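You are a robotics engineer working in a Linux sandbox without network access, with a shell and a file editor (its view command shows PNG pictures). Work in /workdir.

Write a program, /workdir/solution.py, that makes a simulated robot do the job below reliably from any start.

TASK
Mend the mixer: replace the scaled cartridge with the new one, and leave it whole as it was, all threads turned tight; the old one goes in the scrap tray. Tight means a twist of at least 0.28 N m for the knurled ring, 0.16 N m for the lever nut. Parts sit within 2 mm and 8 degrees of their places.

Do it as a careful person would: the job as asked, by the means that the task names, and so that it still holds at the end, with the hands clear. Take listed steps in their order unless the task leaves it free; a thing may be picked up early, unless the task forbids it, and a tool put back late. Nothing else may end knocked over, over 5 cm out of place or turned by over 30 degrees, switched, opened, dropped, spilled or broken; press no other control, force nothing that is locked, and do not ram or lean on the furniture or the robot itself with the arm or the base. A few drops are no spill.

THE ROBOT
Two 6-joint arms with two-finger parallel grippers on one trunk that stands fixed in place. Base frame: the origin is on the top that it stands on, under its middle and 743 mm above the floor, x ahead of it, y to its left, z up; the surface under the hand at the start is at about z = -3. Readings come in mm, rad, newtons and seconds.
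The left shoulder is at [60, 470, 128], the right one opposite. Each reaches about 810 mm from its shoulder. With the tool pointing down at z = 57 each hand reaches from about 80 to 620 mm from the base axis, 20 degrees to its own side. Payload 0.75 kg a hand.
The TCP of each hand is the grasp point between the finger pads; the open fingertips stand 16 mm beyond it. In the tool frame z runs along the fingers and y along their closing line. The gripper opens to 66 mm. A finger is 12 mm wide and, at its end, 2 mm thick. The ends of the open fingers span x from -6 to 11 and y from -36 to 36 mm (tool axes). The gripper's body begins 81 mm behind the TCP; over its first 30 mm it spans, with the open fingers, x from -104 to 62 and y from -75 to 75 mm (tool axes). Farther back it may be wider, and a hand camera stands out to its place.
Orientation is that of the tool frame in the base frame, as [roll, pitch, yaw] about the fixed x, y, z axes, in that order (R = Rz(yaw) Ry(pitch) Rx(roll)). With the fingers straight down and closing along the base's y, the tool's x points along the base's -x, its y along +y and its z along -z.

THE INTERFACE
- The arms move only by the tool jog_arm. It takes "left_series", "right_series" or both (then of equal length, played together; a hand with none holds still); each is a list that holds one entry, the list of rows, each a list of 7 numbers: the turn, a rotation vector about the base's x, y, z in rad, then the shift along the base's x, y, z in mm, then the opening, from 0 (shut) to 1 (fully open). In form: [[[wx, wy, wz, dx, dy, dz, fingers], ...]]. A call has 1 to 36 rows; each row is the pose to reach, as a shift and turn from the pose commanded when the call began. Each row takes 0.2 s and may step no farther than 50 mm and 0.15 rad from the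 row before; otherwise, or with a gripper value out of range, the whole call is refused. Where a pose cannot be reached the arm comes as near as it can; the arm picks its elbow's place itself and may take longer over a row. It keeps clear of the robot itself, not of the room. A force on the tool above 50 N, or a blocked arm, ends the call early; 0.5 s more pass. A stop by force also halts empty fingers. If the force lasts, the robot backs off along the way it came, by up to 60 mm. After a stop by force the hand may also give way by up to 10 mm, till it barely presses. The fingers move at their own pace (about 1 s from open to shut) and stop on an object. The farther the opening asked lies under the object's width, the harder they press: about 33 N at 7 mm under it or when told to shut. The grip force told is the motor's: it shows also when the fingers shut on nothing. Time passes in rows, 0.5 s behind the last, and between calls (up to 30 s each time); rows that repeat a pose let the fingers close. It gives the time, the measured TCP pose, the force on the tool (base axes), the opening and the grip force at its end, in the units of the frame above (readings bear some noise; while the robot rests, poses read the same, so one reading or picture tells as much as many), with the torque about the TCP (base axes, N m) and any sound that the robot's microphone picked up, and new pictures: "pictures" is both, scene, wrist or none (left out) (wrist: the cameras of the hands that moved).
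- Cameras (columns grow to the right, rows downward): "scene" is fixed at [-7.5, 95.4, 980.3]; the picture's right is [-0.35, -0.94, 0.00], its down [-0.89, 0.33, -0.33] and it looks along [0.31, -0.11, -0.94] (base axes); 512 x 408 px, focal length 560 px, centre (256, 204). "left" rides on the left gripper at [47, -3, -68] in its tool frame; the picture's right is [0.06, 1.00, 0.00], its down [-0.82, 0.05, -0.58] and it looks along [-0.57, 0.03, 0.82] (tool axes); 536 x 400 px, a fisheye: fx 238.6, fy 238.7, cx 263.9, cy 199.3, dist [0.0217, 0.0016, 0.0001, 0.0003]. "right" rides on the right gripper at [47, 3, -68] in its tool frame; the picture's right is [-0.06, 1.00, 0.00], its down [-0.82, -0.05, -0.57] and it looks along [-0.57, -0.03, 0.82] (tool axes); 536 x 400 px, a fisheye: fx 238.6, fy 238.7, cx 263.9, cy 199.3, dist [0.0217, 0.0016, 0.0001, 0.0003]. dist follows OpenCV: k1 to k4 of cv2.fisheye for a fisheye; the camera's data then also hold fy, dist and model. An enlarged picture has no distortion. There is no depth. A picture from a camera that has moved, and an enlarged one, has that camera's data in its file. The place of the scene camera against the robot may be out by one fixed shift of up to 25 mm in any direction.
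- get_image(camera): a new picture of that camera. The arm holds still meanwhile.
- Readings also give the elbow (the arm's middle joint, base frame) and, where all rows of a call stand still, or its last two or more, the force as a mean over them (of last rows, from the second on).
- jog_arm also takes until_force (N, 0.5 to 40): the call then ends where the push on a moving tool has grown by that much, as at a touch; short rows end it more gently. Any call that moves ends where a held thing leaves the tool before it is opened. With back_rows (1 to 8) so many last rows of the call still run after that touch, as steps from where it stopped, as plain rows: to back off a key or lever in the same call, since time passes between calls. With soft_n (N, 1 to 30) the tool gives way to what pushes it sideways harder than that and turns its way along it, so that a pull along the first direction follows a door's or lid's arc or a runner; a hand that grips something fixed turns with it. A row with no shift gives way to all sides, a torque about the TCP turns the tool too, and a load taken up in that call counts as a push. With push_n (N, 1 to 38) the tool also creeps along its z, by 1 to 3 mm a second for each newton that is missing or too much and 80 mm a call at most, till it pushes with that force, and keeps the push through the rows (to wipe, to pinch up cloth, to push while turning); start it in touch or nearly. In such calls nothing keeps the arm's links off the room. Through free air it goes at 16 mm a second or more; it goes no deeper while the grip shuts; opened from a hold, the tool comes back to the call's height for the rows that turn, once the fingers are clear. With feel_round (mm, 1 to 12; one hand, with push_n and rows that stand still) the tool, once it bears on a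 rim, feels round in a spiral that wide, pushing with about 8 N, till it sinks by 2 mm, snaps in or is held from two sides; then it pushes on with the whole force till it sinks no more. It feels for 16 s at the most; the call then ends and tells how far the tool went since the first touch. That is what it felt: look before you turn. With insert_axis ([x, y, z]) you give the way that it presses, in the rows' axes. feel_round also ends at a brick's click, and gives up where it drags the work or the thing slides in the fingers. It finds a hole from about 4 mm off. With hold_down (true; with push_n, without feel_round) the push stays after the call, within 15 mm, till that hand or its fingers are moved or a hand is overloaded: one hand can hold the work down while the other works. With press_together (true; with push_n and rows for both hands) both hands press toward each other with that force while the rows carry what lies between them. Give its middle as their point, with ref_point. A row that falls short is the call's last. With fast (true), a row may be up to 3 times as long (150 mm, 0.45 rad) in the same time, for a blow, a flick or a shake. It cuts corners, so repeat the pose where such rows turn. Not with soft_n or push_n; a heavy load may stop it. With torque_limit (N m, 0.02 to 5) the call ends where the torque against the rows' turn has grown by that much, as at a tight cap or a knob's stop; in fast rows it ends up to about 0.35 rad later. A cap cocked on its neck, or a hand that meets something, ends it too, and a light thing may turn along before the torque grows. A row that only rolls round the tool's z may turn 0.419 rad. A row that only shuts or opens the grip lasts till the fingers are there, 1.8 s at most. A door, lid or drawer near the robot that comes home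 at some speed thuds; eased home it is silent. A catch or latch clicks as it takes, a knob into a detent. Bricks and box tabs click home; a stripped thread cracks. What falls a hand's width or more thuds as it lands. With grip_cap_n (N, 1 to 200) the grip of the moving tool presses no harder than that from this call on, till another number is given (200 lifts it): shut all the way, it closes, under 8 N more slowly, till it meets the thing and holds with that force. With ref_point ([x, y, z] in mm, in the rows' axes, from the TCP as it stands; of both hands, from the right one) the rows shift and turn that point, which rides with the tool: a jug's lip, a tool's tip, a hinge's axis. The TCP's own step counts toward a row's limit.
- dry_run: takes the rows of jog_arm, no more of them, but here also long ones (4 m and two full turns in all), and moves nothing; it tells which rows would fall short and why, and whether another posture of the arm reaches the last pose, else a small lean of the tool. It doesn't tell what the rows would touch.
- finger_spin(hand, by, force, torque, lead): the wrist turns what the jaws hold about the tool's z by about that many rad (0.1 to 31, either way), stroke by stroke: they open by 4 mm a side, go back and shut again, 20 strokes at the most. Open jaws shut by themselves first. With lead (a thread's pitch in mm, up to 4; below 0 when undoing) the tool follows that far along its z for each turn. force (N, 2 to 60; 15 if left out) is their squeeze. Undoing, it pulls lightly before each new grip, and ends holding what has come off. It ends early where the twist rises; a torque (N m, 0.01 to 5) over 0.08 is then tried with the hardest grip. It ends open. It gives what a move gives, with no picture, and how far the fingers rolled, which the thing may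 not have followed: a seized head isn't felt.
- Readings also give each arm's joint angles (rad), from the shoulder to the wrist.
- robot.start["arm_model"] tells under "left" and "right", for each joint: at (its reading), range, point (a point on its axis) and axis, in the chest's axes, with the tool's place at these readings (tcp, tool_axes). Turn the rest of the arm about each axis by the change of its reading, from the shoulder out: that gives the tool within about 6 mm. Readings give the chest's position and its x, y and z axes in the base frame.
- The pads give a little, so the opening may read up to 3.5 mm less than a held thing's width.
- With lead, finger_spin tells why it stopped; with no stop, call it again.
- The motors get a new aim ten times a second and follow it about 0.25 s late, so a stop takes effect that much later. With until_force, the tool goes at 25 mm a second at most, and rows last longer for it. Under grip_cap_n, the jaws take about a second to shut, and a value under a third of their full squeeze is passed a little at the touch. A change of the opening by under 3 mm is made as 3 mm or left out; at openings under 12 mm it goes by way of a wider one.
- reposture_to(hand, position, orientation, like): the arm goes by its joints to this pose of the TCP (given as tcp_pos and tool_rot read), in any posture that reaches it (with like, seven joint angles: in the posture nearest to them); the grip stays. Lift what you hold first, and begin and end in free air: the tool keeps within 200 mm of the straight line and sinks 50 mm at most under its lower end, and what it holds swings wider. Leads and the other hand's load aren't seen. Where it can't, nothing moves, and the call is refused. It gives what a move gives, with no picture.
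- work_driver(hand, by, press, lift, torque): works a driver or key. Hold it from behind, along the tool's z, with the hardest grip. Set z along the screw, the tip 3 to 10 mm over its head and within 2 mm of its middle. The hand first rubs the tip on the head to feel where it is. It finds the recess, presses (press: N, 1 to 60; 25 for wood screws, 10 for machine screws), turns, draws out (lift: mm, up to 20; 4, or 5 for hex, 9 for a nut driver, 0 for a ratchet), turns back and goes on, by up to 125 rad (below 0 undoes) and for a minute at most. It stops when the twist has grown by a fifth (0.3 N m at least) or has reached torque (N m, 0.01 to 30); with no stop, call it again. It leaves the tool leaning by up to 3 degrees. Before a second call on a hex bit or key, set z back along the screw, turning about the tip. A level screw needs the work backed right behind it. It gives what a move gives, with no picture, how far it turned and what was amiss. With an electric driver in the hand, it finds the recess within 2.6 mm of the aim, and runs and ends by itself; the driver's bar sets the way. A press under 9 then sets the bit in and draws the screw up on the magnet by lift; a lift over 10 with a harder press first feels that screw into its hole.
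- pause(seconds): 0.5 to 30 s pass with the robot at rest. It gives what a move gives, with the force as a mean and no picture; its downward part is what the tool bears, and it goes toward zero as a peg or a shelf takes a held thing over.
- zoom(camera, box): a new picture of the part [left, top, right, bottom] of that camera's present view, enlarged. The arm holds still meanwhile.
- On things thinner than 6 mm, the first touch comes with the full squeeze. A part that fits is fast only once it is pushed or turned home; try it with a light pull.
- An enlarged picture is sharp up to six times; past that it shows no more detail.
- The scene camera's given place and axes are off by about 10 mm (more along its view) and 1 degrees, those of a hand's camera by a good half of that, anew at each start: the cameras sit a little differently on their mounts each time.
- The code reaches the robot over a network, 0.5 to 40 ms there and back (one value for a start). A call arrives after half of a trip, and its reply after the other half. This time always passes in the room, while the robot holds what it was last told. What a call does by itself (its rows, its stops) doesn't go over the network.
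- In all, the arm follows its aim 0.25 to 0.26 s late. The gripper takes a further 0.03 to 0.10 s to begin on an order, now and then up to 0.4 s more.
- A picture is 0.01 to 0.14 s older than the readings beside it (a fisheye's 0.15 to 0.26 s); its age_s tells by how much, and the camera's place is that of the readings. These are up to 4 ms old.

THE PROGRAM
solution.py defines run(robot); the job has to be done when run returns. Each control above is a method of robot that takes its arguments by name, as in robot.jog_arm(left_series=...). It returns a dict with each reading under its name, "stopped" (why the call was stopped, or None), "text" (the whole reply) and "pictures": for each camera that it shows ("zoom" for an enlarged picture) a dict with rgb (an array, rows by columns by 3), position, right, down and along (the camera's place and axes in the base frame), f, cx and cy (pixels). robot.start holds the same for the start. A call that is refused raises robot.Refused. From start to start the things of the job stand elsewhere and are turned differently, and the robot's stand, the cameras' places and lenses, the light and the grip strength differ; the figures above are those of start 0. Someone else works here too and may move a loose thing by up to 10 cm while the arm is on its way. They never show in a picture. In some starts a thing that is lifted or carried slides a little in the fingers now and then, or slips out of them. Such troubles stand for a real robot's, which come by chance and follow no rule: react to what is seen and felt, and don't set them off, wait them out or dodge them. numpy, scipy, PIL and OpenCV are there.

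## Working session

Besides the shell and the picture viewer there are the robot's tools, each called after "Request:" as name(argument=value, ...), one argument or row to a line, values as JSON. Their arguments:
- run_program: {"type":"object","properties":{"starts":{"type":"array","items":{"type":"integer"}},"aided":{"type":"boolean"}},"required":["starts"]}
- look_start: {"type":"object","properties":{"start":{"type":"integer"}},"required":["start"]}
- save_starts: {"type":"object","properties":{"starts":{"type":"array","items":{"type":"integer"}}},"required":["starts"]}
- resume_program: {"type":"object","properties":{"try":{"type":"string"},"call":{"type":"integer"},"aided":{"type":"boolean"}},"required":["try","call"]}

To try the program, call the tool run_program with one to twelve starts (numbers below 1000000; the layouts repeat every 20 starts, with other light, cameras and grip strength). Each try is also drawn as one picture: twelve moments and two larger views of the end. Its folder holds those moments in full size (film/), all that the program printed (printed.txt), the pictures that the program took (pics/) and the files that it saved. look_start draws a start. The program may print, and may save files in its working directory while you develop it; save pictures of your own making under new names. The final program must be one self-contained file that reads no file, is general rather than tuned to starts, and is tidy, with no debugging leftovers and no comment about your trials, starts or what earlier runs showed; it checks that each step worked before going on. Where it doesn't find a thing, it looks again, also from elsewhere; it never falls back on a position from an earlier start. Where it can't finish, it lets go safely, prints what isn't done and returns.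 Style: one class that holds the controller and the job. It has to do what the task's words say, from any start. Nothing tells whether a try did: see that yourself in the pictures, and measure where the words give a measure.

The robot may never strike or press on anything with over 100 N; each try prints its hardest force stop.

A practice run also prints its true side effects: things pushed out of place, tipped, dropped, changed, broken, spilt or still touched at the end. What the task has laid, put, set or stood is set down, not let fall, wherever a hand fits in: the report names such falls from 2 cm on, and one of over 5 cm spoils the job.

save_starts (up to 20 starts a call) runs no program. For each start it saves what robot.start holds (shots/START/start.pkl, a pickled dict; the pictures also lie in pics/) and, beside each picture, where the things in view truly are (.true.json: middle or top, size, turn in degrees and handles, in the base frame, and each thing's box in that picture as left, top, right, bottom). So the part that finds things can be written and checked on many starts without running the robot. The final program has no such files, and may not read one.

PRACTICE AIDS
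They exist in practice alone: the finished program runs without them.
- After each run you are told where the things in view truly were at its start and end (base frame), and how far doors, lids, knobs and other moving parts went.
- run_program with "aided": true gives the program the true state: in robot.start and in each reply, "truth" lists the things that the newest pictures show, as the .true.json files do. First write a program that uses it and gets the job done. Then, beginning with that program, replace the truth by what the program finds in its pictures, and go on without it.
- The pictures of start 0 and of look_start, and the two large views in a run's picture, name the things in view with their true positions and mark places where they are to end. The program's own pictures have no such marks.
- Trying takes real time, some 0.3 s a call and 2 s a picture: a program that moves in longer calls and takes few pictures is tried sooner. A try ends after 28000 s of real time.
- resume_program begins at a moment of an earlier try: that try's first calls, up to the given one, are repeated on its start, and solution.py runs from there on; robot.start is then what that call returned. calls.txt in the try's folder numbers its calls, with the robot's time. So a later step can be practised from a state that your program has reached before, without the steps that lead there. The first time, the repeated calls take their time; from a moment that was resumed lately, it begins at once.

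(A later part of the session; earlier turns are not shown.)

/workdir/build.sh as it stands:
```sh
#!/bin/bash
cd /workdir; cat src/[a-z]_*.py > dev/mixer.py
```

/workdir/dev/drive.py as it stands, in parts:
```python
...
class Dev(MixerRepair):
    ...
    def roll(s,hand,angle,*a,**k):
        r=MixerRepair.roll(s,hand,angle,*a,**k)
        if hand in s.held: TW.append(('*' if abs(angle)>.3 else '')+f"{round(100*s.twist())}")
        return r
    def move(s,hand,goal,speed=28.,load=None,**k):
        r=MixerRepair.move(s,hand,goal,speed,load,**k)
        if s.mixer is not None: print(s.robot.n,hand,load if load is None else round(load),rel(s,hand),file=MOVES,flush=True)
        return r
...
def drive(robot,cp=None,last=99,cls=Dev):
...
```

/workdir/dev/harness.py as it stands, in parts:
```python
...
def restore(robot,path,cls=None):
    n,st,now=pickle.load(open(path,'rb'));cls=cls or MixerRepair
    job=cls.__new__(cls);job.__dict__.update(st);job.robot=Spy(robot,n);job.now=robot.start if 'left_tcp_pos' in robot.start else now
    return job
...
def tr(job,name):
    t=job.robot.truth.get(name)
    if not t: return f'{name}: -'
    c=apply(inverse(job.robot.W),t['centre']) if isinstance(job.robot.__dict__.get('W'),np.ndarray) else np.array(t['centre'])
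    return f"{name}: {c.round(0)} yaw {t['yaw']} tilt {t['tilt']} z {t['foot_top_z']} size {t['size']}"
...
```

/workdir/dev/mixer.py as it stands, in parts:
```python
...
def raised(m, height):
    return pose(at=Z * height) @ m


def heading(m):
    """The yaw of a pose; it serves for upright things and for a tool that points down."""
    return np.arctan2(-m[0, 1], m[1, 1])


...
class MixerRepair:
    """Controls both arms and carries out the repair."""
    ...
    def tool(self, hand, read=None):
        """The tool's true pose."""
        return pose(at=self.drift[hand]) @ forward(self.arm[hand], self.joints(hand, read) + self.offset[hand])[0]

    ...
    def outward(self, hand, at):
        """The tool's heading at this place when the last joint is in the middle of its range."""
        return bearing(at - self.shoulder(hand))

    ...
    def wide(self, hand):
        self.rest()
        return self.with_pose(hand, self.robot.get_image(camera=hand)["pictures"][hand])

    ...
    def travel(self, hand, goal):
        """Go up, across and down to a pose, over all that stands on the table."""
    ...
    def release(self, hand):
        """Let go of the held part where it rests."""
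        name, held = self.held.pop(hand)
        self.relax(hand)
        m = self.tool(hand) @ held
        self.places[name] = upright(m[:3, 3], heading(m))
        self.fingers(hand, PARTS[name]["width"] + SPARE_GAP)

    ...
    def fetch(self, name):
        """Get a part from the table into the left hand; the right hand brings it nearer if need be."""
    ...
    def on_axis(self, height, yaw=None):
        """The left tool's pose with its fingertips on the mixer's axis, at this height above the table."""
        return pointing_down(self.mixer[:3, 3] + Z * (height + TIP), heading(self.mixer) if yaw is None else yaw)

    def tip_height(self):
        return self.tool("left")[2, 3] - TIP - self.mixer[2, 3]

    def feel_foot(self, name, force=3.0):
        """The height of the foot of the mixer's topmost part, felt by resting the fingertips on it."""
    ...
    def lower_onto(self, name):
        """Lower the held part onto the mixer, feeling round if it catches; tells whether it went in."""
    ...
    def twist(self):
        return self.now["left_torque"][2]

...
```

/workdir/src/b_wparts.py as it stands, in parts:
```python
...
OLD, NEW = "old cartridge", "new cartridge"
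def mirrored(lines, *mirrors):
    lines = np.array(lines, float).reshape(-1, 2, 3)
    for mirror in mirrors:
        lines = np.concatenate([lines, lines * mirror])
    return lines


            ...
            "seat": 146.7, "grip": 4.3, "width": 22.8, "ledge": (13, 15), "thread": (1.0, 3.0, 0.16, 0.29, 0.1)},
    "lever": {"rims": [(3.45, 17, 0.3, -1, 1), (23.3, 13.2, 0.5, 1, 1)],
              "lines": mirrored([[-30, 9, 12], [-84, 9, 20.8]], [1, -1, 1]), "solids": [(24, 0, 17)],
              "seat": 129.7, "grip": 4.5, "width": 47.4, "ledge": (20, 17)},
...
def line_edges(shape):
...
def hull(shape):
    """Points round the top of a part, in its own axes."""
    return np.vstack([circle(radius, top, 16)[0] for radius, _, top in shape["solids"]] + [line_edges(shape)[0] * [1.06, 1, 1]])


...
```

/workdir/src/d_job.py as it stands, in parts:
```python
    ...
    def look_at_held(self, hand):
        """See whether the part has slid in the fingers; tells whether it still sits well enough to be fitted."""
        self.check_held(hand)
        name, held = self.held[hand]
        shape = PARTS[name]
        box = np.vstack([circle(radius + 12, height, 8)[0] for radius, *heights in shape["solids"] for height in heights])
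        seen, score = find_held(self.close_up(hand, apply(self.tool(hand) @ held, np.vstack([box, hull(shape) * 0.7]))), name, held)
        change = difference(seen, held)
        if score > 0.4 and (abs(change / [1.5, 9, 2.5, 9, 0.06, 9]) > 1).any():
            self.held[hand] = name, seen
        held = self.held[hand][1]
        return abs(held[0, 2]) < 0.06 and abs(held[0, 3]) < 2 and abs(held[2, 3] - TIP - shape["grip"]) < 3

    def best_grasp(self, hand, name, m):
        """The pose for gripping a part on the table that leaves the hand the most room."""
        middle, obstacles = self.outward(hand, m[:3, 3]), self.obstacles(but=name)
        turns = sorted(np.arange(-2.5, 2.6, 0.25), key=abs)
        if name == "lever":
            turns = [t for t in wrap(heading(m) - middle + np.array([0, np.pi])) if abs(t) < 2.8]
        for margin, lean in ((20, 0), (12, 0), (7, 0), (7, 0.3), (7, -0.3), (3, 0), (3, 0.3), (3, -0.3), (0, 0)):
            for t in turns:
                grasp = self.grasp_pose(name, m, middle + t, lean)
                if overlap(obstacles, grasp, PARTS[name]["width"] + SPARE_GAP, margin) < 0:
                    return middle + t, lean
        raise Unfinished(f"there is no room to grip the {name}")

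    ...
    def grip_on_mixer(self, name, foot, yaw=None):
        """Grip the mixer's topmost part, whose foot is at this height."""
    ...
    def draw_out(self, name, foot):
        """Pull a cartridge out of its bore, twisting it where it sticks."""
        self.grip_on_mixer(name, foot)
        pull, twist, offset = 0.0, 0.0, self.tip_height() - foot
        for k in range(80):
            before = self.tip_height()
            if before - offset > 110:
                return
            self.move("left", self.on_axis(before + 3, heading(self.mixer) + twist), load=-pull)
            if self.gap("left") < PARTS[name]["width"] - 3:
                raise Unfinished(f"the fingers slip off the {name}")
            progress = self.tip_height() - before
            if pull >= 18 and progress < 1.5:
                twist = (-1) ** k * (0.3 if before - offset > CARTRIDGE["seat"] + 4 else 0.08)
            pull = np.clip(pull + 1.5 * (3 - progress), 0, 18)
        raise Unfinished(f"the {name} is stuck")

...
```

View /workdir/m.png

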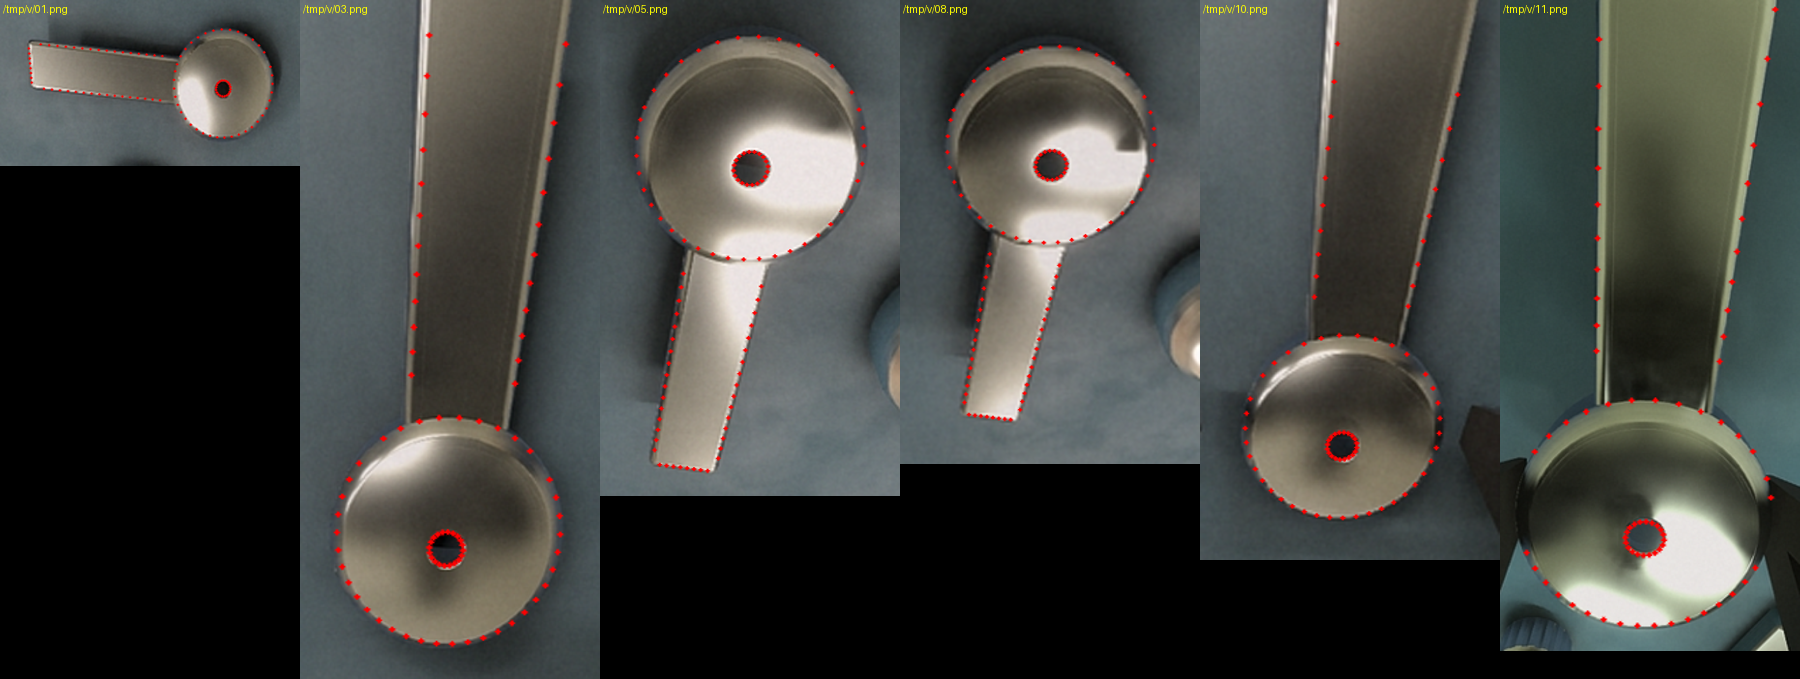

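```bash
cd /workdir && python3 - <<'E'
p='src/b_wparts.py';s=open(p).read()
s=s.replace('''[(3.45, 17, 0.3, -1, 1), (23.3, 13.2, 0.5, 1, 1)],
              "lines": mirrored([[-30, 9, 12], [-84, 9, 20.8]], [1, -1, 1]), "solids": [(24, 0, 17)],''','''[(3.35, 17, 0.3, -1, 1), (23.3, 13.5, 0.5, 1, 1)], "solids": [(24, 0, 17)],
              "lines": mirrored([[-30, 9.4, 12.3], [-84, 9, 20.8], [-88, 1, 21.4], [-88, 7, 21.4]], [1, -1, 1]),''')
s=s.replace(" + [line_edges(shape)[0] * [1.06, 1, 1]])"," + [line_edges(shape)[0]])")
open(p,'w').write(s)
p='src/d_job.py';s=open(p).read()
s=s.replace("hull(shape) * 0.7","hull(shape) * 1.15").replace("np.array([0, np.pi])","np.array([np.pi, 0])")
s=s.replace('''            self.grip_on_mixer(name, foot)
        clear =''','''            self.grip_on_mixer(name, foot, heading(self.mixer) + np.pi * (name == "lever"))
        clear =''')
open(p,'w').write(s)
E
./build.sh; cat > solution.py <<'E'
import sys; sys.path.insert(0,'/workdir/dev')
from drive import *
class D(Dev):
    def scrap(s):
        s.tops[OLD]-=2.7;Dev.scrap(s)
def run(robot):
    drive(robot,'/workdir/runs/031_start0/cp_5.pkl',cls=D)
E
```

```text
(no output)
```

Request:
resume_program(
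  try="031_start0",
  call=404,
  aided=true,
)

```text
start 0: the program ran to its end; ended at 1588 s after 877 calls; force stops 0; side effects: none; picture: runs/032_start0/film.png
truly, at the start (base frame, mm): new cartridge middle [203.0, -136.0, 41.0], turned -110.0 degrees; mixer lever middle [250.0, 59.0, 138.0], turned -93.0 degrees; dome cover middle [282.0, 57.0, 116.0], turned -93.0 degrees; lever nut middle [282.0, 57.0, 151.0], turned -93.0 degrees; scrap tray top [331.0, -168.0, 1.0], turned -111.0 degrees; scrap tray middle [331.0, -168.0, 12.0], turned -111.0 degrees; leaflet middle [606.0, 2.0, 130.0], turned -98.0 degrees
truly, at the end (base frame, mm): new cartridge middle [282.0, 57.0, 111.0], turned -92.0 degrees; mixer lever middle [250.0, 59.0, 138.0], turned -93.0 degrees; knurled ring middle [282.0, 57.0, 107.0], turned 66.0 degrees; dome cover middle [283.0, 57.0, 117.0], turned -106.0 degrees; lever nut middle [282.0, 57.0, 151.0], turned -115.0 degrees; scaled cartridge middle [330.0, -162.0, 45.0], turned -93.0 degrees; scrap tray top [331.0, -167.0, 1.0], turned -111.0 degrees; scrap tray middle [331.0, -167.0, 12.0], turned -111.0 degrees
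done {'nut': np.float64(145.3), 'lever': np.float64(128.6), 'dome': np.float64(107.2), 'ring': np.float64(100.1), 'old cartridge': np.float64(69.1)}
```

```bash
cd /workdir && cut -c1-330 runs/032_start0/log.txt | grep -v "cand" | sed -e 's/ grip [0-9.]* F/ F/' -e 's/\[286.8  63.5 *//' 
```

```text
# 6 put the old cartridge in the tray
> set_down left tray between
 [404] plan_spot left tray -> None 
 [404] plan_spot left between -> [119.9   0.   53.6]@-25 
 [408] spot_is_as_known left between [120.    0.   -2.2] -> True 
   seen [-0.2  0.1 57.1] pitch -0.1 dyaw -0.1 score 0.74
 [411] look_at_held left -> True  held [-0.2  0.  55.8] pitch 0.0
 [418] press left [119.9   0.   41.6]@-25 -> 14.58 tip [-165.7  -67.9   41.5] tilt [-0.3  0.1] yaw -24.2 gap 24.8 F [-0.4, 2.3, 6.7] Tz 0.03
 [420] release left -> None tip [-166.1  -68.    41.6] tilt [-0.3  0.2] yaw -24.0 gap 39.7 F [0.4, -4.6, -1.0] Tz -0.03
[421] set_down left tray between -> between 
> pick right old cartridge
 [423] best_grasp right old cartridge [119.6  -0.7  -2.3]@-26 -> (0.44, 0) 
 [428] look_for right old cartridge [119.6  -0.7  -2.3] 15 -> [120.7   1.1  -2.3]@-27 
 [441] look_for right old cartridge [120.7   1.1  -2.3] 15 -> [121.7   1.4  -2.3]@-27 
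 [453] grip right old cartridge [121.7   1.4  -2.3]@-27 -> True tip [-163.7  -65.8   39.9] tilt [ 0.3 -0. ] yaw 26.8 gap 24.6 F [0.4, 0.3, 0.0] Tz 0.0 held [ 0.1  0.  56.9] pitch -0.2
[455] pick right old cartridge -> True 
> set_down right tray between
 [455] plan_spot right tray -> [ 336.2 -156.2   58.6]@49 
 [459] spot_is_as_known right tray [ 336.  -156.     1.7] -> True 
   seen [-0.2 -0.6 58.2] pitch -0.6 dyaw 0.2 score 0.66
 [462] look_at_held right -> True  held [ 0.1  0.  56.9] pitch -0.2
 [468] press right [ 336.2 -156.2   46.6]@49 -> 14.56 tip [  56.  -217.8   46.5] tilt [ 0.6 -0. ] yaw 50.1 gap 24.6 F [1.6, 1.7, 11.7] Tz 0.08
 [470] release right -> None tip [  55.9 -218.    46.5] tilt [0.6 0. ] yaw 50.2 gap 39.7 F [0.8, 1.7, -0.4] Tz -0.03
[471] set_down right tray between -> tray 
== checkpoint 6 call 473 t 671.9
# 7 fit the new cartridge
> pick right new cartridge
 [473] best_grasp right new cartridge [ 211.9 -131.7   -1. ]@75 -> (1.15, 0) 
 [478] look_for right new cartridge [ 211.9 -131.7   -1. ] 15 -> [ 209.7 -130.4   -1. ]@160 
 [485] look_for right new cartridge [ 209.7 -130.4   -1. ] 15 -> [ 210.3 -130.5   -1. ]@160 
 [495] grip right new cartridge [ 210.3 -130.5   -1. ]@160 -> True tip [ -72.1 -195.9   40.2] tilt [-0.  -0.1] yaw 67.1 gap 24.8 F [0.6, 0.9, 0.9] Tz -0.02 held [-0.2  0.  55.9] pitch -0.0
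[497] pick right new cartridge -> True 
> set_down right between
 [497] plan_spot right between -> [119.8   0.   54.8]@25 
 [501] spot_is_as_known right between [120.   0.  -1.] -> True 
   seen [-0.8 -0.2 58.1] pitch -1.1 dyaw -0.1 score 0.85
 [504] look_at_held right -> True  held [-0.2  0.  55.9] pitch -0.0
 [511] press right [119.8   0.   42.8]@25 -> 10.63 tip [-164.7  -66.8   38.8] tilt [ 0.3 -0.1] yaw 26.8 gap 24.8 F [1.4, 4.7, 14.5] Tz -0.03
 [513] release right -> None tip [-164.8  -65.8   38.8] tilt [ 0.6 -0.4] yaw 26.9 gap 39.7 F [-0.4, 6.1, -0.6] Tz 0.03
[514] set_down right between -> between 
> pick left new cartridge
 [516] best_grasp left new cartridge [121.    2.2  -0.9]@119 -> (-0.69, 0) 
 [521] look_for left new cartridge [121.    2.2  -0.9] 15 -> [118.8  -0.1  -0.9]@-58 
 [528] look_for left new cartridge [118.8  -0.1  -0.9] 15 -> [118.5  -0.1  -0.9]@122 
 [529] grip left new cartridge [118.5  -0.1  -0.9]@122 -> True tip [-166.1  -67.5   40.6] tilt [-0.3 -0.4] yaw -38.1 gap 24.8 F [0.1, -2.3, 0.2] Tz 0.05 held [ 0.7  0.  56.2] pitch -0.5
[531] pick left new cartridge -> True 
> lower_onto new cartridge
   seen [-0.   0.2 59.3] pitch -2.0 dyaw 1.3 score 0.87
 [535] look_at_held left -> True  held [-0.   0.2 59.3] pitch -2.0
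 [566] press left [284.8  63.  122.4]@19 6 -> 3.10 tip [ -1.   -0.2 110.9] tilt [ 0.2 -2.1] yaw 19.8 gap 24.8 F [2.7, -3.4, 12.9] Tz -0.04
 [575] press left [284.8  63.  122.4]@19 30 -> 2.20 tip [  0.1   0.3 110. ] tilt [ 0.2 -2.1] yaw 20.0 gap 24.8 F [2.4, -3.9, 41.3] Tz 0.02
[575] lower_onto new cartridge -> True 
[577] release left -> None tip [  0.1   0.5 110.4] tilt [ 0.2 -2.1] yaw 20.1 gap 39.9 F [1.0, -1.6, -1.3] Tz -0.01
> push_home
  [594] press left 129.9]@-1 30 -> 6.06 tip [ -0.    0.1 121.3] tilt [-0.1 -0.1] yaw -0.0 gap 16.8 F [1.9, -2.7, 40.6] Tz -0.04
 [596] feel_foot new cartridge 30 -> 68.93 
[596] push_home -> 68.93 
== checkpoint 7 call 596 t 836.4
# 8 fit the ring
> pick left ring
 [596] best_grasp left ring [107.7 118.1  -0.9]@147 -> (-1.19, 0) 
 [602] look_for left ring [107.7 118.1  -0.9] 15 -> [108.3 118.2  -0.9]@0 
 [610] look_for left ring [108.3 118.2  -0.9] 15 -> [108.2 118.5  -0.9]@0 
 [611] grip left ring [108.2 118.5  -0.9]@0 -> True tip [-179.5   51.9   11.4] tilt [ 0.4 -0.2] yaw -66.4 gap 39.7 F [0.7, -2.1, -0.4] Tz -0.02 held [-1.  0. 27.] pitch 0.2
[613] pick left ring -> True 
> lower_onto ring
   seen [-1.  -0.2 27.8] pitch -0.4 dyaw -0.0 score 0.85
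 [618] look_at_held left -> True  held [-1.  0. 27.] pitch 0.2
 [634] press left [286.8  62.6 120.2]@80 6 -> 10.92 tip [ -0.5  -1.1 116.5] tilt [-0.4  0.2] yaw 80.9 gap 39.7 F [-1.0, 2.1, 14.9] Tz -0.02
[634] lower_onto ring -> True 
> screw_on ring
   rolls *4 *1 *2 *1 *1 *-3 *1 *6 *0 *1 *4 *0 5
 [650] release left -> None tip [  0.2   0.3 115.6] tilt [ 0.1 -0.1] yaw 160.0 gap 54.6 F [0.0, -0.6, -1.2] Tz 0.02
 [654] grip left ring 102.1]@-1 -> True tip [ -0.4  -0.2 113.2] tilt [-0. -0.] yaw 81.2 gap 40.1 F [2.9, -4.7, 2.4] Tz 0.03 held [-0.2  0.  25.7] pitch 0.0
   rolls *-4 *1 *2 *5 *-1 *-2 *3 *1 *3 *2 *1 *2 -2
 [670] release left -> None tip [ -0.7   0.6 112. ] tilt [0.2 0.3] yaw 159.7 gap 55.0 F [-1.1, 1.7, -3.0] Tz 0.0
 [678] grip left ring 100.9]@-1 -> True tip [ -0.5  -1.1 112.7] tilt [-0.1  0.1] yaw 80.9 gap 39.7 F [2.2, -4.1, 0.2] Tz 0.02 held [-1.2  0.  26.5] pitch 0.1
   rolls *3 *-1 *5 *3 *2 *3 *0 2 2 9 8 7 2 0 6 5 6 6 9 1 5 6 4 3 5 6 2 6 4 4 6 5 4 8 8 7 4 3 6 2 2 5
 [723] release left -> None tip [  0.2   0.3 111.9] tilt [-0.3  0.1] yaw 160.6 gap 54.6 F [-2.8, 4.4, -3.2] Tz 0.02
 [727] grip left ring 100.3]@-1 -> True tip [ -0.4  -0.1 113.5] tilt [-0.2 -0.3] yaw 81.0 gap 40.1 F [-0.7, 2.7, 0.2] Tz 0.0 held [-0.2  0.  27.9] pitch 0.2
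   rolls 6 5 6 7 2 3 8 4 2 4 6 6 2 8 0 3 0 2 1 0 1 1 5 6 3 -1 -2 0 4 6 0 4 2 5 2 3 4 2 2 3 5 0 0 -1 9 2 -1 8 3 3 6 3 7 3 6 2 5 7 4 4 1 1 5 1 0 4 6 16 35
   rolls 40 47 58 62
 [801] tighten 0.49 -> 0.58 tip [ -0.3   0.3 112.1] tilt [0.3 1. ] yaw -157.6 gap 40.1 F [-2.0, 3.0, 1.5] Tz 0.62
 [803] release left -> None tip [ -0.9   1.5 112.5] tilt [0.7 1.5] yaw -157.6 gap 55.2 F [-0.3, 3.3, -3.5] Tz 0.0
[803] screw_on ring -> True 
 [817] press left 125.3]@-1 3.00 -> 6.95 tip [ -0.2   0.2 117.5] tilt [-0.1  0. ] yaw -0.2 gap 31.5 F [0.3, -0.1, 11.4] Tz -0.02
[819] feel_foot ring -> 99.63 
== checkpoint 8 call 819 t 1051.8
# 9 fit the dome
> pick left dome
 [819] best_grasp left dome [179.6 192.8  -0.9]@-10 -> (-1.41, 0) 
 [825] look_for left dome [179.6 192.8  -0.9] 15 -> [179.8 192.8  -0.9]@0 
 [832] look_for left dome [179.8 192.8  -0.9] 15 -> [179.6 193.1  -0.9]@-0 
 [839] grip left dome [179.6 193.1  -0.9]@-0 -> True tip [-110.1  127.6    4.6] tilt [-0.1  0.2] yaw -79.9 gap 46.8 F [0.4, 0.4, 0.3] Tz 0.04 held [-0.5  0.  20.1] pitch -0.1
[841] pick left dome -> True 
> lower_onto dome
   seen [-0.6  0.  20.6] pitch 0.0 dyaw 0.0 score 0.90
 [845] look_at_held left -> True  held [-0.5  0.  20.1] pitch -0.1
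 [863] press left [286.8  64.  121.2]@-83 6 -> 6.88 tip [ -0.2   0.2 113.4] tilt [-0.3  0.1] yaw -81.2 gap 46.8 F [0.4, -0.7, 16.3] Tz -0.07
[863] lower_onto dome -> True 
[865] release left -> None tip [ -0.2   0.3 113.6] tilt [-0.3  0.1] yaw -81.2 gap 61.9 F [-0.2, 0.8, -1.5] Tz -0.01
 [876] press left 135.7]@-1 3.00 -> 7.75 tip [ -0.1  -0.8 128.8] tilt [-0.3 -0.3] yaw -0.2 gap 25.2 F [1.5, -3.7, 13.6] Tz 0.02
[878] feel_foot dome -> 108.47 
[886] grip left dome 107.2]@-1 -> True tip [ -0.7   0.  112.2] tilt [ 0.  -0.1] yaw 0.1 gap 46.2 F [-0.9, 1.6, -0.1] Tz 0.0 held [-0.7  0.  19.7] pitch -0.1
> lower_onto dome
   seen [-0.6  0.  18. ] pitch 0.2 dyaw -0.0 score 0.88
 [889] look_at_held left -> True  held [-0.7  0.  19.7] pitch -0.1
 [902] press left [286.1  63.5 120.8]@-1 6 -> 4.93 tip [ -0.7  -0.3 111. ] tilt [-0.3 -0.1] yaw 0.2 gap 46.2 F [0.1, -1.1, 14.0] Tz 0.01
[902] lower_onto dome -> True 
[904] release left -> None tip [ -1.2   0.2 111.4] tilt [-0.1 -0.1] yaw 0.2 gap 62.4 F [2.6, -4.7, 0.3] Tz 0.0
 [916] press left 135.7]@-1 3.00 -> 7.75 tip [  0.3  -0.4 128.8] tilt [-0.4 -0.3] yaw -0.1 gap 25.2 F [1.8, -4.9, 16.1] Tz -0.06
[918] feel_foot dome -> 108.46 
[923] grip left dome 107.1]@-1 -> True tip [  0.6   0.2 110.8] tilt [ 0.  -0.4] yaw -0.0 gap 46.2 F [-1.1, 2.8, 2.1] Tz 0.02 held [ 0.6  0.  18.4] pitch -0.4
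> lower_onto dome
   seen [ 0.5  0.  17.7] pitch -0.1 dyaw -0.0 score 0.86
 [926] look_at_held left -> True  held [ 0.6  0.  18.4] pitch -0.4
 [941] press left [287.3  63.5 119.4]@-1 6 -> 5.86 tip [  0.6  -0.3 110.6] tilt [-0.1 -0.6] yaw -0.1 gap 46.2 F [-0.1, -0.9, 15.1] Tz 0.01
[941] lower_onto dome -> True 
[943] release left -> None tip [  0.7   0.4 110.9] tilt [-0.1 -0.6] yaw -0.1 gap 62.4 F [0.3, 0.2, -1.3] Tz 0.02
 [954] press left 135.7]@-1 3.00 -> 7.64 tip [ -0.3  -0.8 128.6] tilt [-0.3 -0.2] yaw -0.1 gap 25.4 F [-1.6, 1.9, 10.5] Tz 0.01
[956] feel_foot dome -> 108.55 
[960] grip left dome 107.2]@-1 -> True tip [  0.3  -0.2 111.4] tilt [-0.1 -0.2] yaw 0.1 gap 46.2 F [1.8, -3.7, 7.6] Tz -0.06 held [ 0.3  0.  18.8] pitch -0.2
> lower_onto dome
   seen [ 0.3  0.  18.2] pitch 0.1 dyaw -0.0 score 0.88
 [963] look_at_held left -> True  held [ 0.3  0.  18.8] pitch -0.2
 [975] press left [287.1  63.5 119.9]@-1 6 -> 6.00 tip [  0.4  -0.4 111.2] tilt [-0.4 -0.1] yaw 0.2 gap 46.2 F [1.5, -4.3, 18.4] Tz -0.01
[975] lower_onto dome -> True 
[977] release left -> None tip [  0.1  -0.9 111.3] tilt [-0.5 -0.3] yaw 0.2 gap 62.4 F [2.6, -4.8, 0.4] Tz -0.01
 [988] press left 135.7]@-1 3.00 -> 7.59 tip [ -0.3   0.5 128.6] tilt [-0.1 -0.2] yaw 0.1 gap 25.6 F [-3.2, 6.5, 8.2] Tz -0.01
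[990] feel_foot dome -> 108.07 
== checkpoint 9 call 990 t 1267.4
# 10 fit the lever
> pick left lever
 [990] best_grasp left lever [373.3 204.4  -0.9]@-155 -> (0.43, 0) 
 [996] look_for left lever [373.3 204.4  -0.9] 15 -> [372.8 204.3  -0.9]@-156 
 [1005] look_for left lever [372.8 204.3  -0.9] 15 -> [372.5 204.2  -0.9]@-156 
 [1007] grip left lever [372.5 204.2  -0.9]@-156 -> True tip [ 81.7 143.6   5. ] tilt [-0.2  0. ] yaw 25.8 gap 47.5 F [2.4, -1.5, 0.2] Tz 0.0 held [-0.2  0.  20.6] pitch 0.1
[1009] pick left lever -> True 
> lower_onto lever
   seen [ 0.9  0.  19.6] pitch -2.3 dyaw 0.3 score 0.83
 [1014] look_at_held left -> True  held [-0.2  0.  20.6] pitch 0.1
 [1045] press left [286.9  63.4 143. ]@179 6 -> 6.86 tip [ -0.    0.3 135.1] tilt [ 0.3 -0.2] yaw -179.3 gap 47.5 F [2.2, -4.9, 18.4] Tz 0.02
[1045] lower_onto lever -> True 
[1047] release left -> None tip [  0.3   1.5 136.4] tilt [ 0.6 -0.3] yaw -179.1 gap 62.4 F [0.0, -1.0, -1.0] Tz -0.01
 [1060] press left 153.4]@-1 3.00 -> 6.66 tip [ -1.2  -0.1 145.4] tilt [-0.2 -0.1] yaw 0.1 gap 20.4 F [-5.4, 9.3, 5.0] Tz 0.03
[1062] feel_foot lever -> 128.58 
== checkpoint 10 call 1062 t 1367.3
# 11 fit the nut
> pick left nut
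 [1062] best_grasp left nut [288.8 203.3  -0.9]@-95 -> (-0.86, 0) 
 [1068] look_for left nut [288.8 203.3  -0.9] 15 -> [288.8 204.   -0.9]@0 
 [1075] look_for left nut [288.8 204.   -0.9] 15 -> [288.6 204.2  -0.9]@0 
 [1076] grip left nut [288.6 204.2  -0.9]@0 -> True tip [ -1.  140.9   4.4] tilt [-0.4 -0.4] yaw -48.0 gap 23.1 F [2.6, -2.4, -0.4] Tz 0.03 held [ 0.3  0.  20. ] pitch -0.5
[1078] pick left nut -> True 
> lower_onto nut
   seen [-0.3  0.  20.6] pitch -0.6 dyaw 0.0 score 0.83
 [1082] look_at_held left -> True  held [ 0.3  0.  20. ] pitch -0.5
 [1094] press left [286.8  63.6 159.4]@80 6 -> 9.99 tip [ -0.4  -0.2 154.7] tilt [ 0.3 -0.3] yaw 80.9 gap 23.1 F [-3.1, 5.3, 12.8] Tz -0.02
[1094] lower_onto nut -> True 
> screw_on nut
   rolls *0 *2 *3 *5 *3 *3 *2 *5 *4 *6 *1 *0 4
 [1110] release left -> None tip [ -0.3   0.3 154.4] tilt [-0.2  0.5] yaw 159.8 gap 38.0 F [-1.7, 0.8, -1.7] Tz -0.01
 [1115] grip left nut 148.6]@-1 -> True tip [ -0.1   0.2 153.2] tilt [ 0.2 -0.3] yaw 81.1 gap 22.7 F [0.4, -1.0, 1.7] Tz 0.02 held [ 0.2  0.  19.3] pitch -0.3
   rolls *1 *1 *-1 *1 *3 *1 *3 *3 *4 *8 *4 *2 8
 [1131] release left -> None tip [  0.1   0.2 152.2] tilt [0.1 0.5] yaw 159.8 gap 37.6 F [-1.9, 3.6, -2.6] Tz 0.02
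 [1140] grip left nut 147.8]@-1 -> True tip [ -0.4  -0.6 151.1] tilt [0.2 0.1] yaw 80.9 gap 22.9 F [2.7, -6.3, 5.2] Tz -0.01 held [-0.6  0.  18. ] pitch -0.2
   rolls *1 *5 *0 *2 *5 *5 *3 *3 *1 *2 *2 *0 4
 [1156] release left -> None tip [ -0.9  -0.2 150.3] tilt [-0.7  0.5] yaw 160.0 gap 37.8 F [-2.8, 3.4, -1.2] Tz 0.01
 [1160] grip left nut 147. ]@-1 -> True tip [ -0.3  -0.1 153.3] tilt [-0.1 -0.6] yaw 81.0 gap 22.9 F [-2.1, 5.4, -0.1] Tz -0.01 held [-0.2  0.  21. ] pitch 0.0
   rolls *2 *3 *-2 *1 *2 *2 *4 *3 *8 *-2 *0 3 3 0 -1 5 3
 [1180] release left -> None tip [ -1.3  -0.  152.1] tilt [-0.2  1.4] yaw 159.7 gap 37.8 F [-2.2, 3.8, -1.5] Tz -0.02
 [1186] grip left nut 146.4]@-1 -> True tip [ -0.2   0.  152.5] tilt [ 0.7 -0.1] yaw 80.9 gap 22.7 F [-1.5, 2.7, -1.1] Tz 0.0 held [ 0.   0.  20.8] pitch -0.7
   rolls -2 1 0 5 7 5 4 -2 4 0 4 6 3 5 0 6 4 1 6 4 8 2 4 4 4 6 0 3 8 6 5 3 1 0 3 3 1 3 11 6 5 2 2 2 7 4 10 4 6 8
 [1239] release left -> None tip [ -1.6   0.4 152. ] tilt [-1.   1.3] yaw 160.1 gap 37.8 F [-2.9, 5.6, -2.6] Tz 0.02
 [1246] grip left nut 146.4]@-1 -> True tip [ -0.3   0.  152. ] tilt [-0.4 -0.1] yaw 81.2 gap 22.9 F [0.2, -1.6, 2.4] Tz -0.03 held [-0.1  0.  20.3] pitch 0.4
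   rolls 11 3 5 12 13 14 21
   rolls 27 30 32 27 31 27 39 35
 [1262] tighten 0.32 -> 0.35 tip [ -0.6  -0.1 151.7] tilt [0.1 0. ] yaw 31.9 gap 22.9 F [-2.5, 3.7, 7.8] Tz 0.35
 [1264] release left -> None tip [ -0.6  -0.1 151.8] tilt [ 0.2 -0. ] yaw 31.8 gap 37.8 F [0.7, -0.3, -0.2] Tz 0.03
[1264] screw_on nut -> True 
 [1276] press left 168.4]@-1 3.00 -> 6.35 tip [  0.1  -0.9 160.1] tilt [-0.4 -0.2] yaw 0.0 gap 12.8 F [-1.1, -1.0, 10.6] Tz 0.02
[1278] feel_foot nut -> 145.15 
== checkpoint 11 call 1278 t 1579.2
real 1249
```

View /workdir/runs/032_start0/film.png

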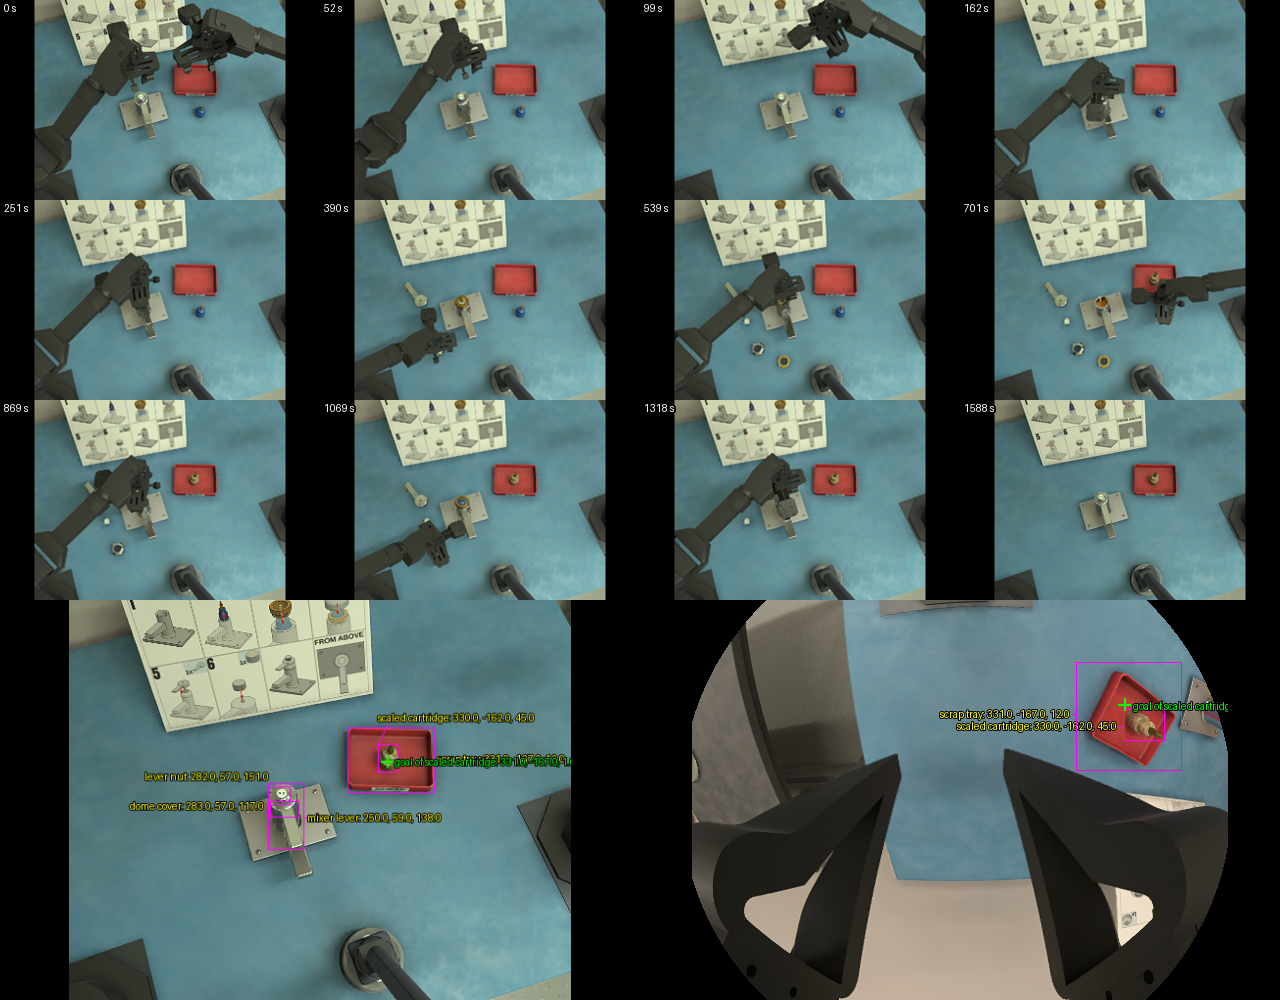

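```bash
cd /workdir && head -3 runs/032_start0/calls.txt | cut -c1-150; sed -n '403,407p' runs/032_start0/calls.txt | cut -c1-150; tail -1 runs/032_start0/calls.txt | cut -c1-150; cat >> dev/drive.py <<'E'
def profile(job,name,foot,top=0.55):
    job.grip_on_mixer(name,foot,job.outward('left',job.mixer[:3,3]))
    for sign,n in((1,22),(-1,40),(1,22)):
        out=[]
        for k in range(n):
            MixerRepair.roll(job,'left',sign*0.04);out.append(f"{np.degrees(heading(job.tool('left'))):.0f}:{round(100*job.twist())}")
            if job.twist()>top: break
        print(name,sign,' '.join(out))
E
cat > solution.py <<'E'
import sys; sys.path.insert(0,'/workdir/dev')
from drive import *
def run(robot):
    job=restore(robot,'/workdir/runs/031_start0/cp_3.pkl',Dev)
    job.travel('left',job.on_axis(180));job.wide('left');print(tr(job,'knurled ring'),tr(job,'scaled cartridge'))
    profile(job,'ring',100)
E
```

```text
1 4.3 s jog_arm
2 5.8 s jog_arm
3 6.8 s pause
403 566.6 s jog_arm
404 567.9 s jog_arm
405 570.8 s jog_arm
406 572.0 s jog_arm
407 573.0 s pause
1281 1587.5 s jog_arm
```

Request:
resume_program(
  try="031_start0",
  call=278,
  aided=true,
)

```text
start 0: the program ran to its end; ended at 467 s after 94 calls; force stops 0; side effects: mixer ring is still touched; picture: runs/033_start0/film.png
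truly, at the start (base frame, mm): new cartridge middle [203.0, -136.0, 41.0], turned -110.0 degrees; mixer lever middle [250.0, 59.0, 138.0], turned -93.0 degrees; dome cover middle [282.0, 57.0, 116.0], turned -93.0 degrees; lever nut middle [282.0, 57.0, 151.0], turned -93.0 degrees; scrap tray top [331.0, -168.0, 1.0], turned -111.0 degrees; scrap tray middle [331.0, -168.0, 12.0], turned -111.0 degrees; leaflet middle [606.0, 2.0, 130.0], turned -98.0 degrees
truly, at the end (base frame, mm): new cartridge middle [203.0, -136.0, 41.0], turned -110.0 degrees; mixer lever middle [402.0, 209.0, 8.0], turned 113.0 degrees; knurled ring middle [282.0, 57.0, 108.0], turned 17.0 degrees; dome cover middle [178.0, 189.0, 8.0], turned -101.0 degrees; lever nut middle [288.0, 197.0, 5.0], turned 127.0 degrees; scaled cartridge middle [282.0, 57.0, 111.0], turned -93.0 degrees; scrap tray top [331.0, -168.0, 1.0], turned -111.0 degrees; scrap tray middle [331.0, -168.0, 12.0], turned -111.0 degrees; leaflet middle [606.0, 2.0, 130.0], turned -98.0 degrees
knurled ring: [282.  57. 108.] yaw 8.0 tilt 0 z [99.0, 117.0] size [41.0, 41.0, 18.0] scaled cartridge: [282.  57. 111.] yaw -93.0 tilt 0 z [67.0, 154.0] size [35.0, 35.0, 87.0]
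ring 1 -59:-5 -57:-2 -54:-8 -52:-6 -50:-4 -47:-5 -45:-6 -43:-3 -41:-8 -38:-2 -36:0 -34:-5 -31:-2 -29:-4 -27:-1 -25:-5 -22:-5 -20:1 -18:-1 -15:-2 -13:-4 -10:-4
ring -1 -12:4 -14:2 -17:3 -19:1 -21:0 -24:1 -26:5 -28:1 -31:8 -33:0 -35:-1 -38:1 -40:5 -42:0 -44:5 -47:3 -49:1 -52:5 -54:2 -56:4 -58:3 -61:1 -63:3 -65:3 -68:1 -70:6 -72:5 -75:5 -77:4 -79:6 -81:7 -84:6 -86:4 -88:2 -91:4 -93:9 -95:5 -97:4 -100:6 -102:4
ring 1 -101:0 -98:2 -96:-4 -94:-2 -91:1 -89:-4 -87:0 -85:-2 -82:-4 -80:-4 -78:-4 -76:-2 -73:-3 -71:-4 -68:-4 -66:-1 -64:-1 -62:-5 -60:-6 -57:-3 -55:-4 -53:-5
```

```bash
cd /workdir && sed -i 's/for sign,n in((1,22),(-1,40),(1,22)):/for sign,n in seq:/; s/def profile(job,name,foot,top=0.55):/def profile(job,name,foot,top=0.55,seq=((1,16),(-1,40),(1,16))):/' dev/drive.py && cat > solution.py <<'E'
import sys; sys.path.insert(0,'/workdir/dev')
from drive import *
def run(robot):
    job=restore(robot,'/workdir/runs/031_start0/cp_3.pkl',Dev)
    job.travel('left',job.on_axis(180))
    profile(job,'ring',100,seq=((-1,70),(1,16),(-1,30)))
E
```

```text
(no output)
```

Request:
resume_program(
  try="031_start0",
  call=278,
  aided=true,
)

```text
start 0: the program ran to its end; ended at 463 s after 88 calls; force stops 0; side effects: mixer ring is still touched; picture: runs/034_start0/film.png
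truly, at the start (base frame, mm): new cartridge middle [203.0, -136.0, 41.0], turned -110.0 degrees; mixer lever middle [250.0, 59.0, 138.0], turned -93.0 degrees; dome cover middle [282.0, 57.0, 116.0], turned -93.0 degrees; lever nut middle [282.0, 57.0, 151.0], turned -93.0 degrees; scrap tray top [331.0, -168.0, 1.0], turned -111.0 degrees; scrap tray middle [331.0, -168.0, 12.0], turned -111.0 degrees; leaflet middle [606.0, 2.0, 130.0], turned -98.0 degrees
truly, at the end (base frame, mm): new cartridge middle [203.0, -136.0, 41.0], turned -110.0 degrees; mixer lever middle [402.0, 209.0, 8.0], turned 113.0 degrees; knurled ring middle [282.0, 57.0, 107.0], turned -98.0 degrees; dome cover middle [178.0, 189.0, 8.0], turned -101.0 degrees; lever nut middle [288.0, 197.0, 5.0], turned 127.0 degrees; scaled cartridge middle [282.0, 57.0, 111.0], turned -93.0 degrees; scrap tray top [331.0, -168.0, 1.0], turned -111.0 degrees; scrap tray middle [331.0, -168.0, 12.0], turned -111.0 degrees; leaflet middle [606.0, 2.0, 130.0], turned -98.0 degrees
ring -1 -63:8 -65:8 -67:3 -70:6 -72:3 -75:2 -77:5 -79:4 -81:2 -84:2 -86:5 -88:9 -90:4 -93:6 -95:7 -97:8 -100:3 -102:8 -104:5 -107:3 -109:8 -111:6 -114:5 -116:7 -118:7 -120:5 -123:9 -125:9 -127:5 -130:5 -132:8 -134:7 -137:10 -138:8 -141:10 -143:6 -145:8 -148:7 -150:12 -152:10 -154:10 -157:13 -159:16 -161:21 -162:32 -164:42 -166:53 -167:66
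ring 1 -167:31 -167:-6 -167:-43 -165:-35 -161:-14 -158:-5 -156:-8 -153:-5 -151:-1 -149:-9 -146:-8 -144:-4 -142:-2 -140:-11 -137:-6 -135:-8
ring -1 -136:3 -138:5 -141:6 -143:7 -145:5 -148:10 -150:9 -152:8 -155:9 -157:8 -159:16 -161:23 -163:31 -164:41 -166:55 -167:60
```

```bash
cd /workdir && cat > solution.py <<'E'
import sys; sys.path.insert(0,'/workdir/dev')
from drive import *
def run(robot):
    job=restore(robot,'/workdir/runs/032_start0/cp_8.pkl',Dev)
    job.wide('left');print(tr(job,'knurled ring'),tr(job,'new cartridge'))
    profile(job,'ring',100,seq=((1,16),(-1,30)));job.release('left')
    job.fetch('dome');job.lower_onto('dome');job.release('left')
    for f in (3,10,20,30,3):
        z=job.feel_foot('dome',f);job.wide('left');print(f,round(z,2),tr(job,'dome cover'))
    job.grip_on_mixer('dome',108,1.0);job.move('left',job.tool('left'),load=6)
    for k in range(8):
        job.roll('left',-0.1);job.move('left',raised(job.tool('left'),-1),load=6);job.wide('left');print(round(job.tip_height(),1),tr(job,'dome cover'))
    job.release('left');print(job.feel_foot('dome'))
E
```

```text
(no output)
```

Request:
resume_program(
  try="032_start0",
  call=819,
  aided=true,
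)

```text
start 0: the program ran to its end; ended at 1295 s after 234 calls; force stops 0; side effects: none; picture: runs/035_start0/film.png
truly, at the start (base frame, mm): new cartridge middle [203.0, -136.0, 41.0], turned -110.0 degrees; mixer lever middle [250.0, 59.0, 138.0], turned -93.0 degrees; dome cover middle [282.0, 57.0, 116.0], turned -93.0 degrees; lever nut middle [282.0, 57.0, 151.0], turned -93.0 degrees; scrap tray top [331.0, -168.0, 1.0], turned -111.0 degrees; scrap tray middle [331.0, -168.0, 12.0], turned -111.0 degrees; leaflet middle [606.0, 2.0, 130.0], turned -98.0 degrees
truly, at the end (base frame, mm): new cartridge middle [282.0, 57.0, 111.0], turned -92.0 degrees; mixer lever middle [402.0, 209.0, 8.0], turned 113.0 degrees; knurled ring middle [282.0, 57.0, 107.0], turned 65.0 degrees; dome cover middle [282.0, 57.0, 116.0], turned -129.0 degrees; lever nut middle [288.0, 197.0, 5.0], turned 127.0 degrees; scaled cartridge middle [330.0, -162.0, 45.0], turned -93.0 degrees; scrap tray top [331.0, -167.0, 1.0], turned -111.0 degrees; scrap tray middle [331.0, -167.0, 12.0], turned -111.0 degrees; leaflet middle [606.0, 2.0, 130.0], turned -98.0 degrees
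knurled ring: [282.  57. 107.] yaw 65.0 tilt 0 z [98.0, 116.0] size [41.0, 41.0, 18.0] new cartridge: [282.  57. 111.] yaw -92.0 tilt 0 z [67.0, 154.0] size [35.0, 35.0, 87.0]
ring 1 -61:-34 -59:-41 -57:-40 -53:-8 -50:-4 -48:-4 -45:-6 -43:-5 -40:-5 -39:-1 -36:-4 -34:0 -32:-6 -29:-4 -27:-4 -24:-1
ring -1 -26:2 -28:1 -31:1 -33:2 -35:1 -38:1 -40:1 -42:1 -44:1 -47:4 -49:4 -51:2 -53:13 -54:25 -56:41 -58:48 -59:67
3 108.47 dome cover: [283.  57. 117.] yaw -100.0 tilt 0 z [107.0, 128.0] size [48.0, 48.0, 21.0]
10 108.29 dome cover: [283.  57. 117.] yaw -100.0 tilt 0 z [107.0, 128.0] size [48.0, 48.0, 21.0]
20 108.37 dome cover: [282.  58. 117.] yaw -100.0 tilt 0 z [107.0, 128.0] size [48.0, 48.0, 21.0]
30 107.58 dome cover: [282.  57. 116.] yaw -101.0 tilt 0 z [105.0, 126.0] size [48.0, 48.0, 21.0]
3 107.31 dome cover: [282.  57. 116.] yaw -101.0 tilt 0 z [105.0, 126.0] size [48.0, 48.0, 21.0]
111.5 dome cover: [282.  57. 116.] yaw -104.0 tilt 0 z [105.0, 126.0] size [48.0, 48.0, 21.0]
111.4 dome cover: [282.  57. 116.] yaw -108.0 tilt 0 z [105.0, 126.0] size [48.0, 48.0, 21.0]
111.4 dome cover: [282.  57. 116.] yaw -110.0 tilt 0 z [105.0, 126.0] size [48.0, 48.0, 21.0]
111.4 dome cover: [282.  57. 116.] yaw -115.0 tilt 0 z [105.0, 126.0] size [48.0, 48.0, 21.0]
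111.4 dome cover: [282.  57. 116.] yaw -118.0 tilt 0 z [105.0, 126.0] size [48.0, 48.0, 21.0]
111.4 dome cover: [282.  57. 116.] yaw -121.0 tilt 0 z [105.0, 126.0] size [48.0, 48.0, 21.0]
111.4 dome cover: [282.  57. 116.] yaw -125.0 tilt 0 z [105.0, 126.0] size [48.0, 48.0, 21.0]
111.4 dome cover: [282.  57. 116.] yaw -129.0 tilt 0 z [105.0, 126.0] size [48.0, 48.0, 21.0]
107.16045998909621
```

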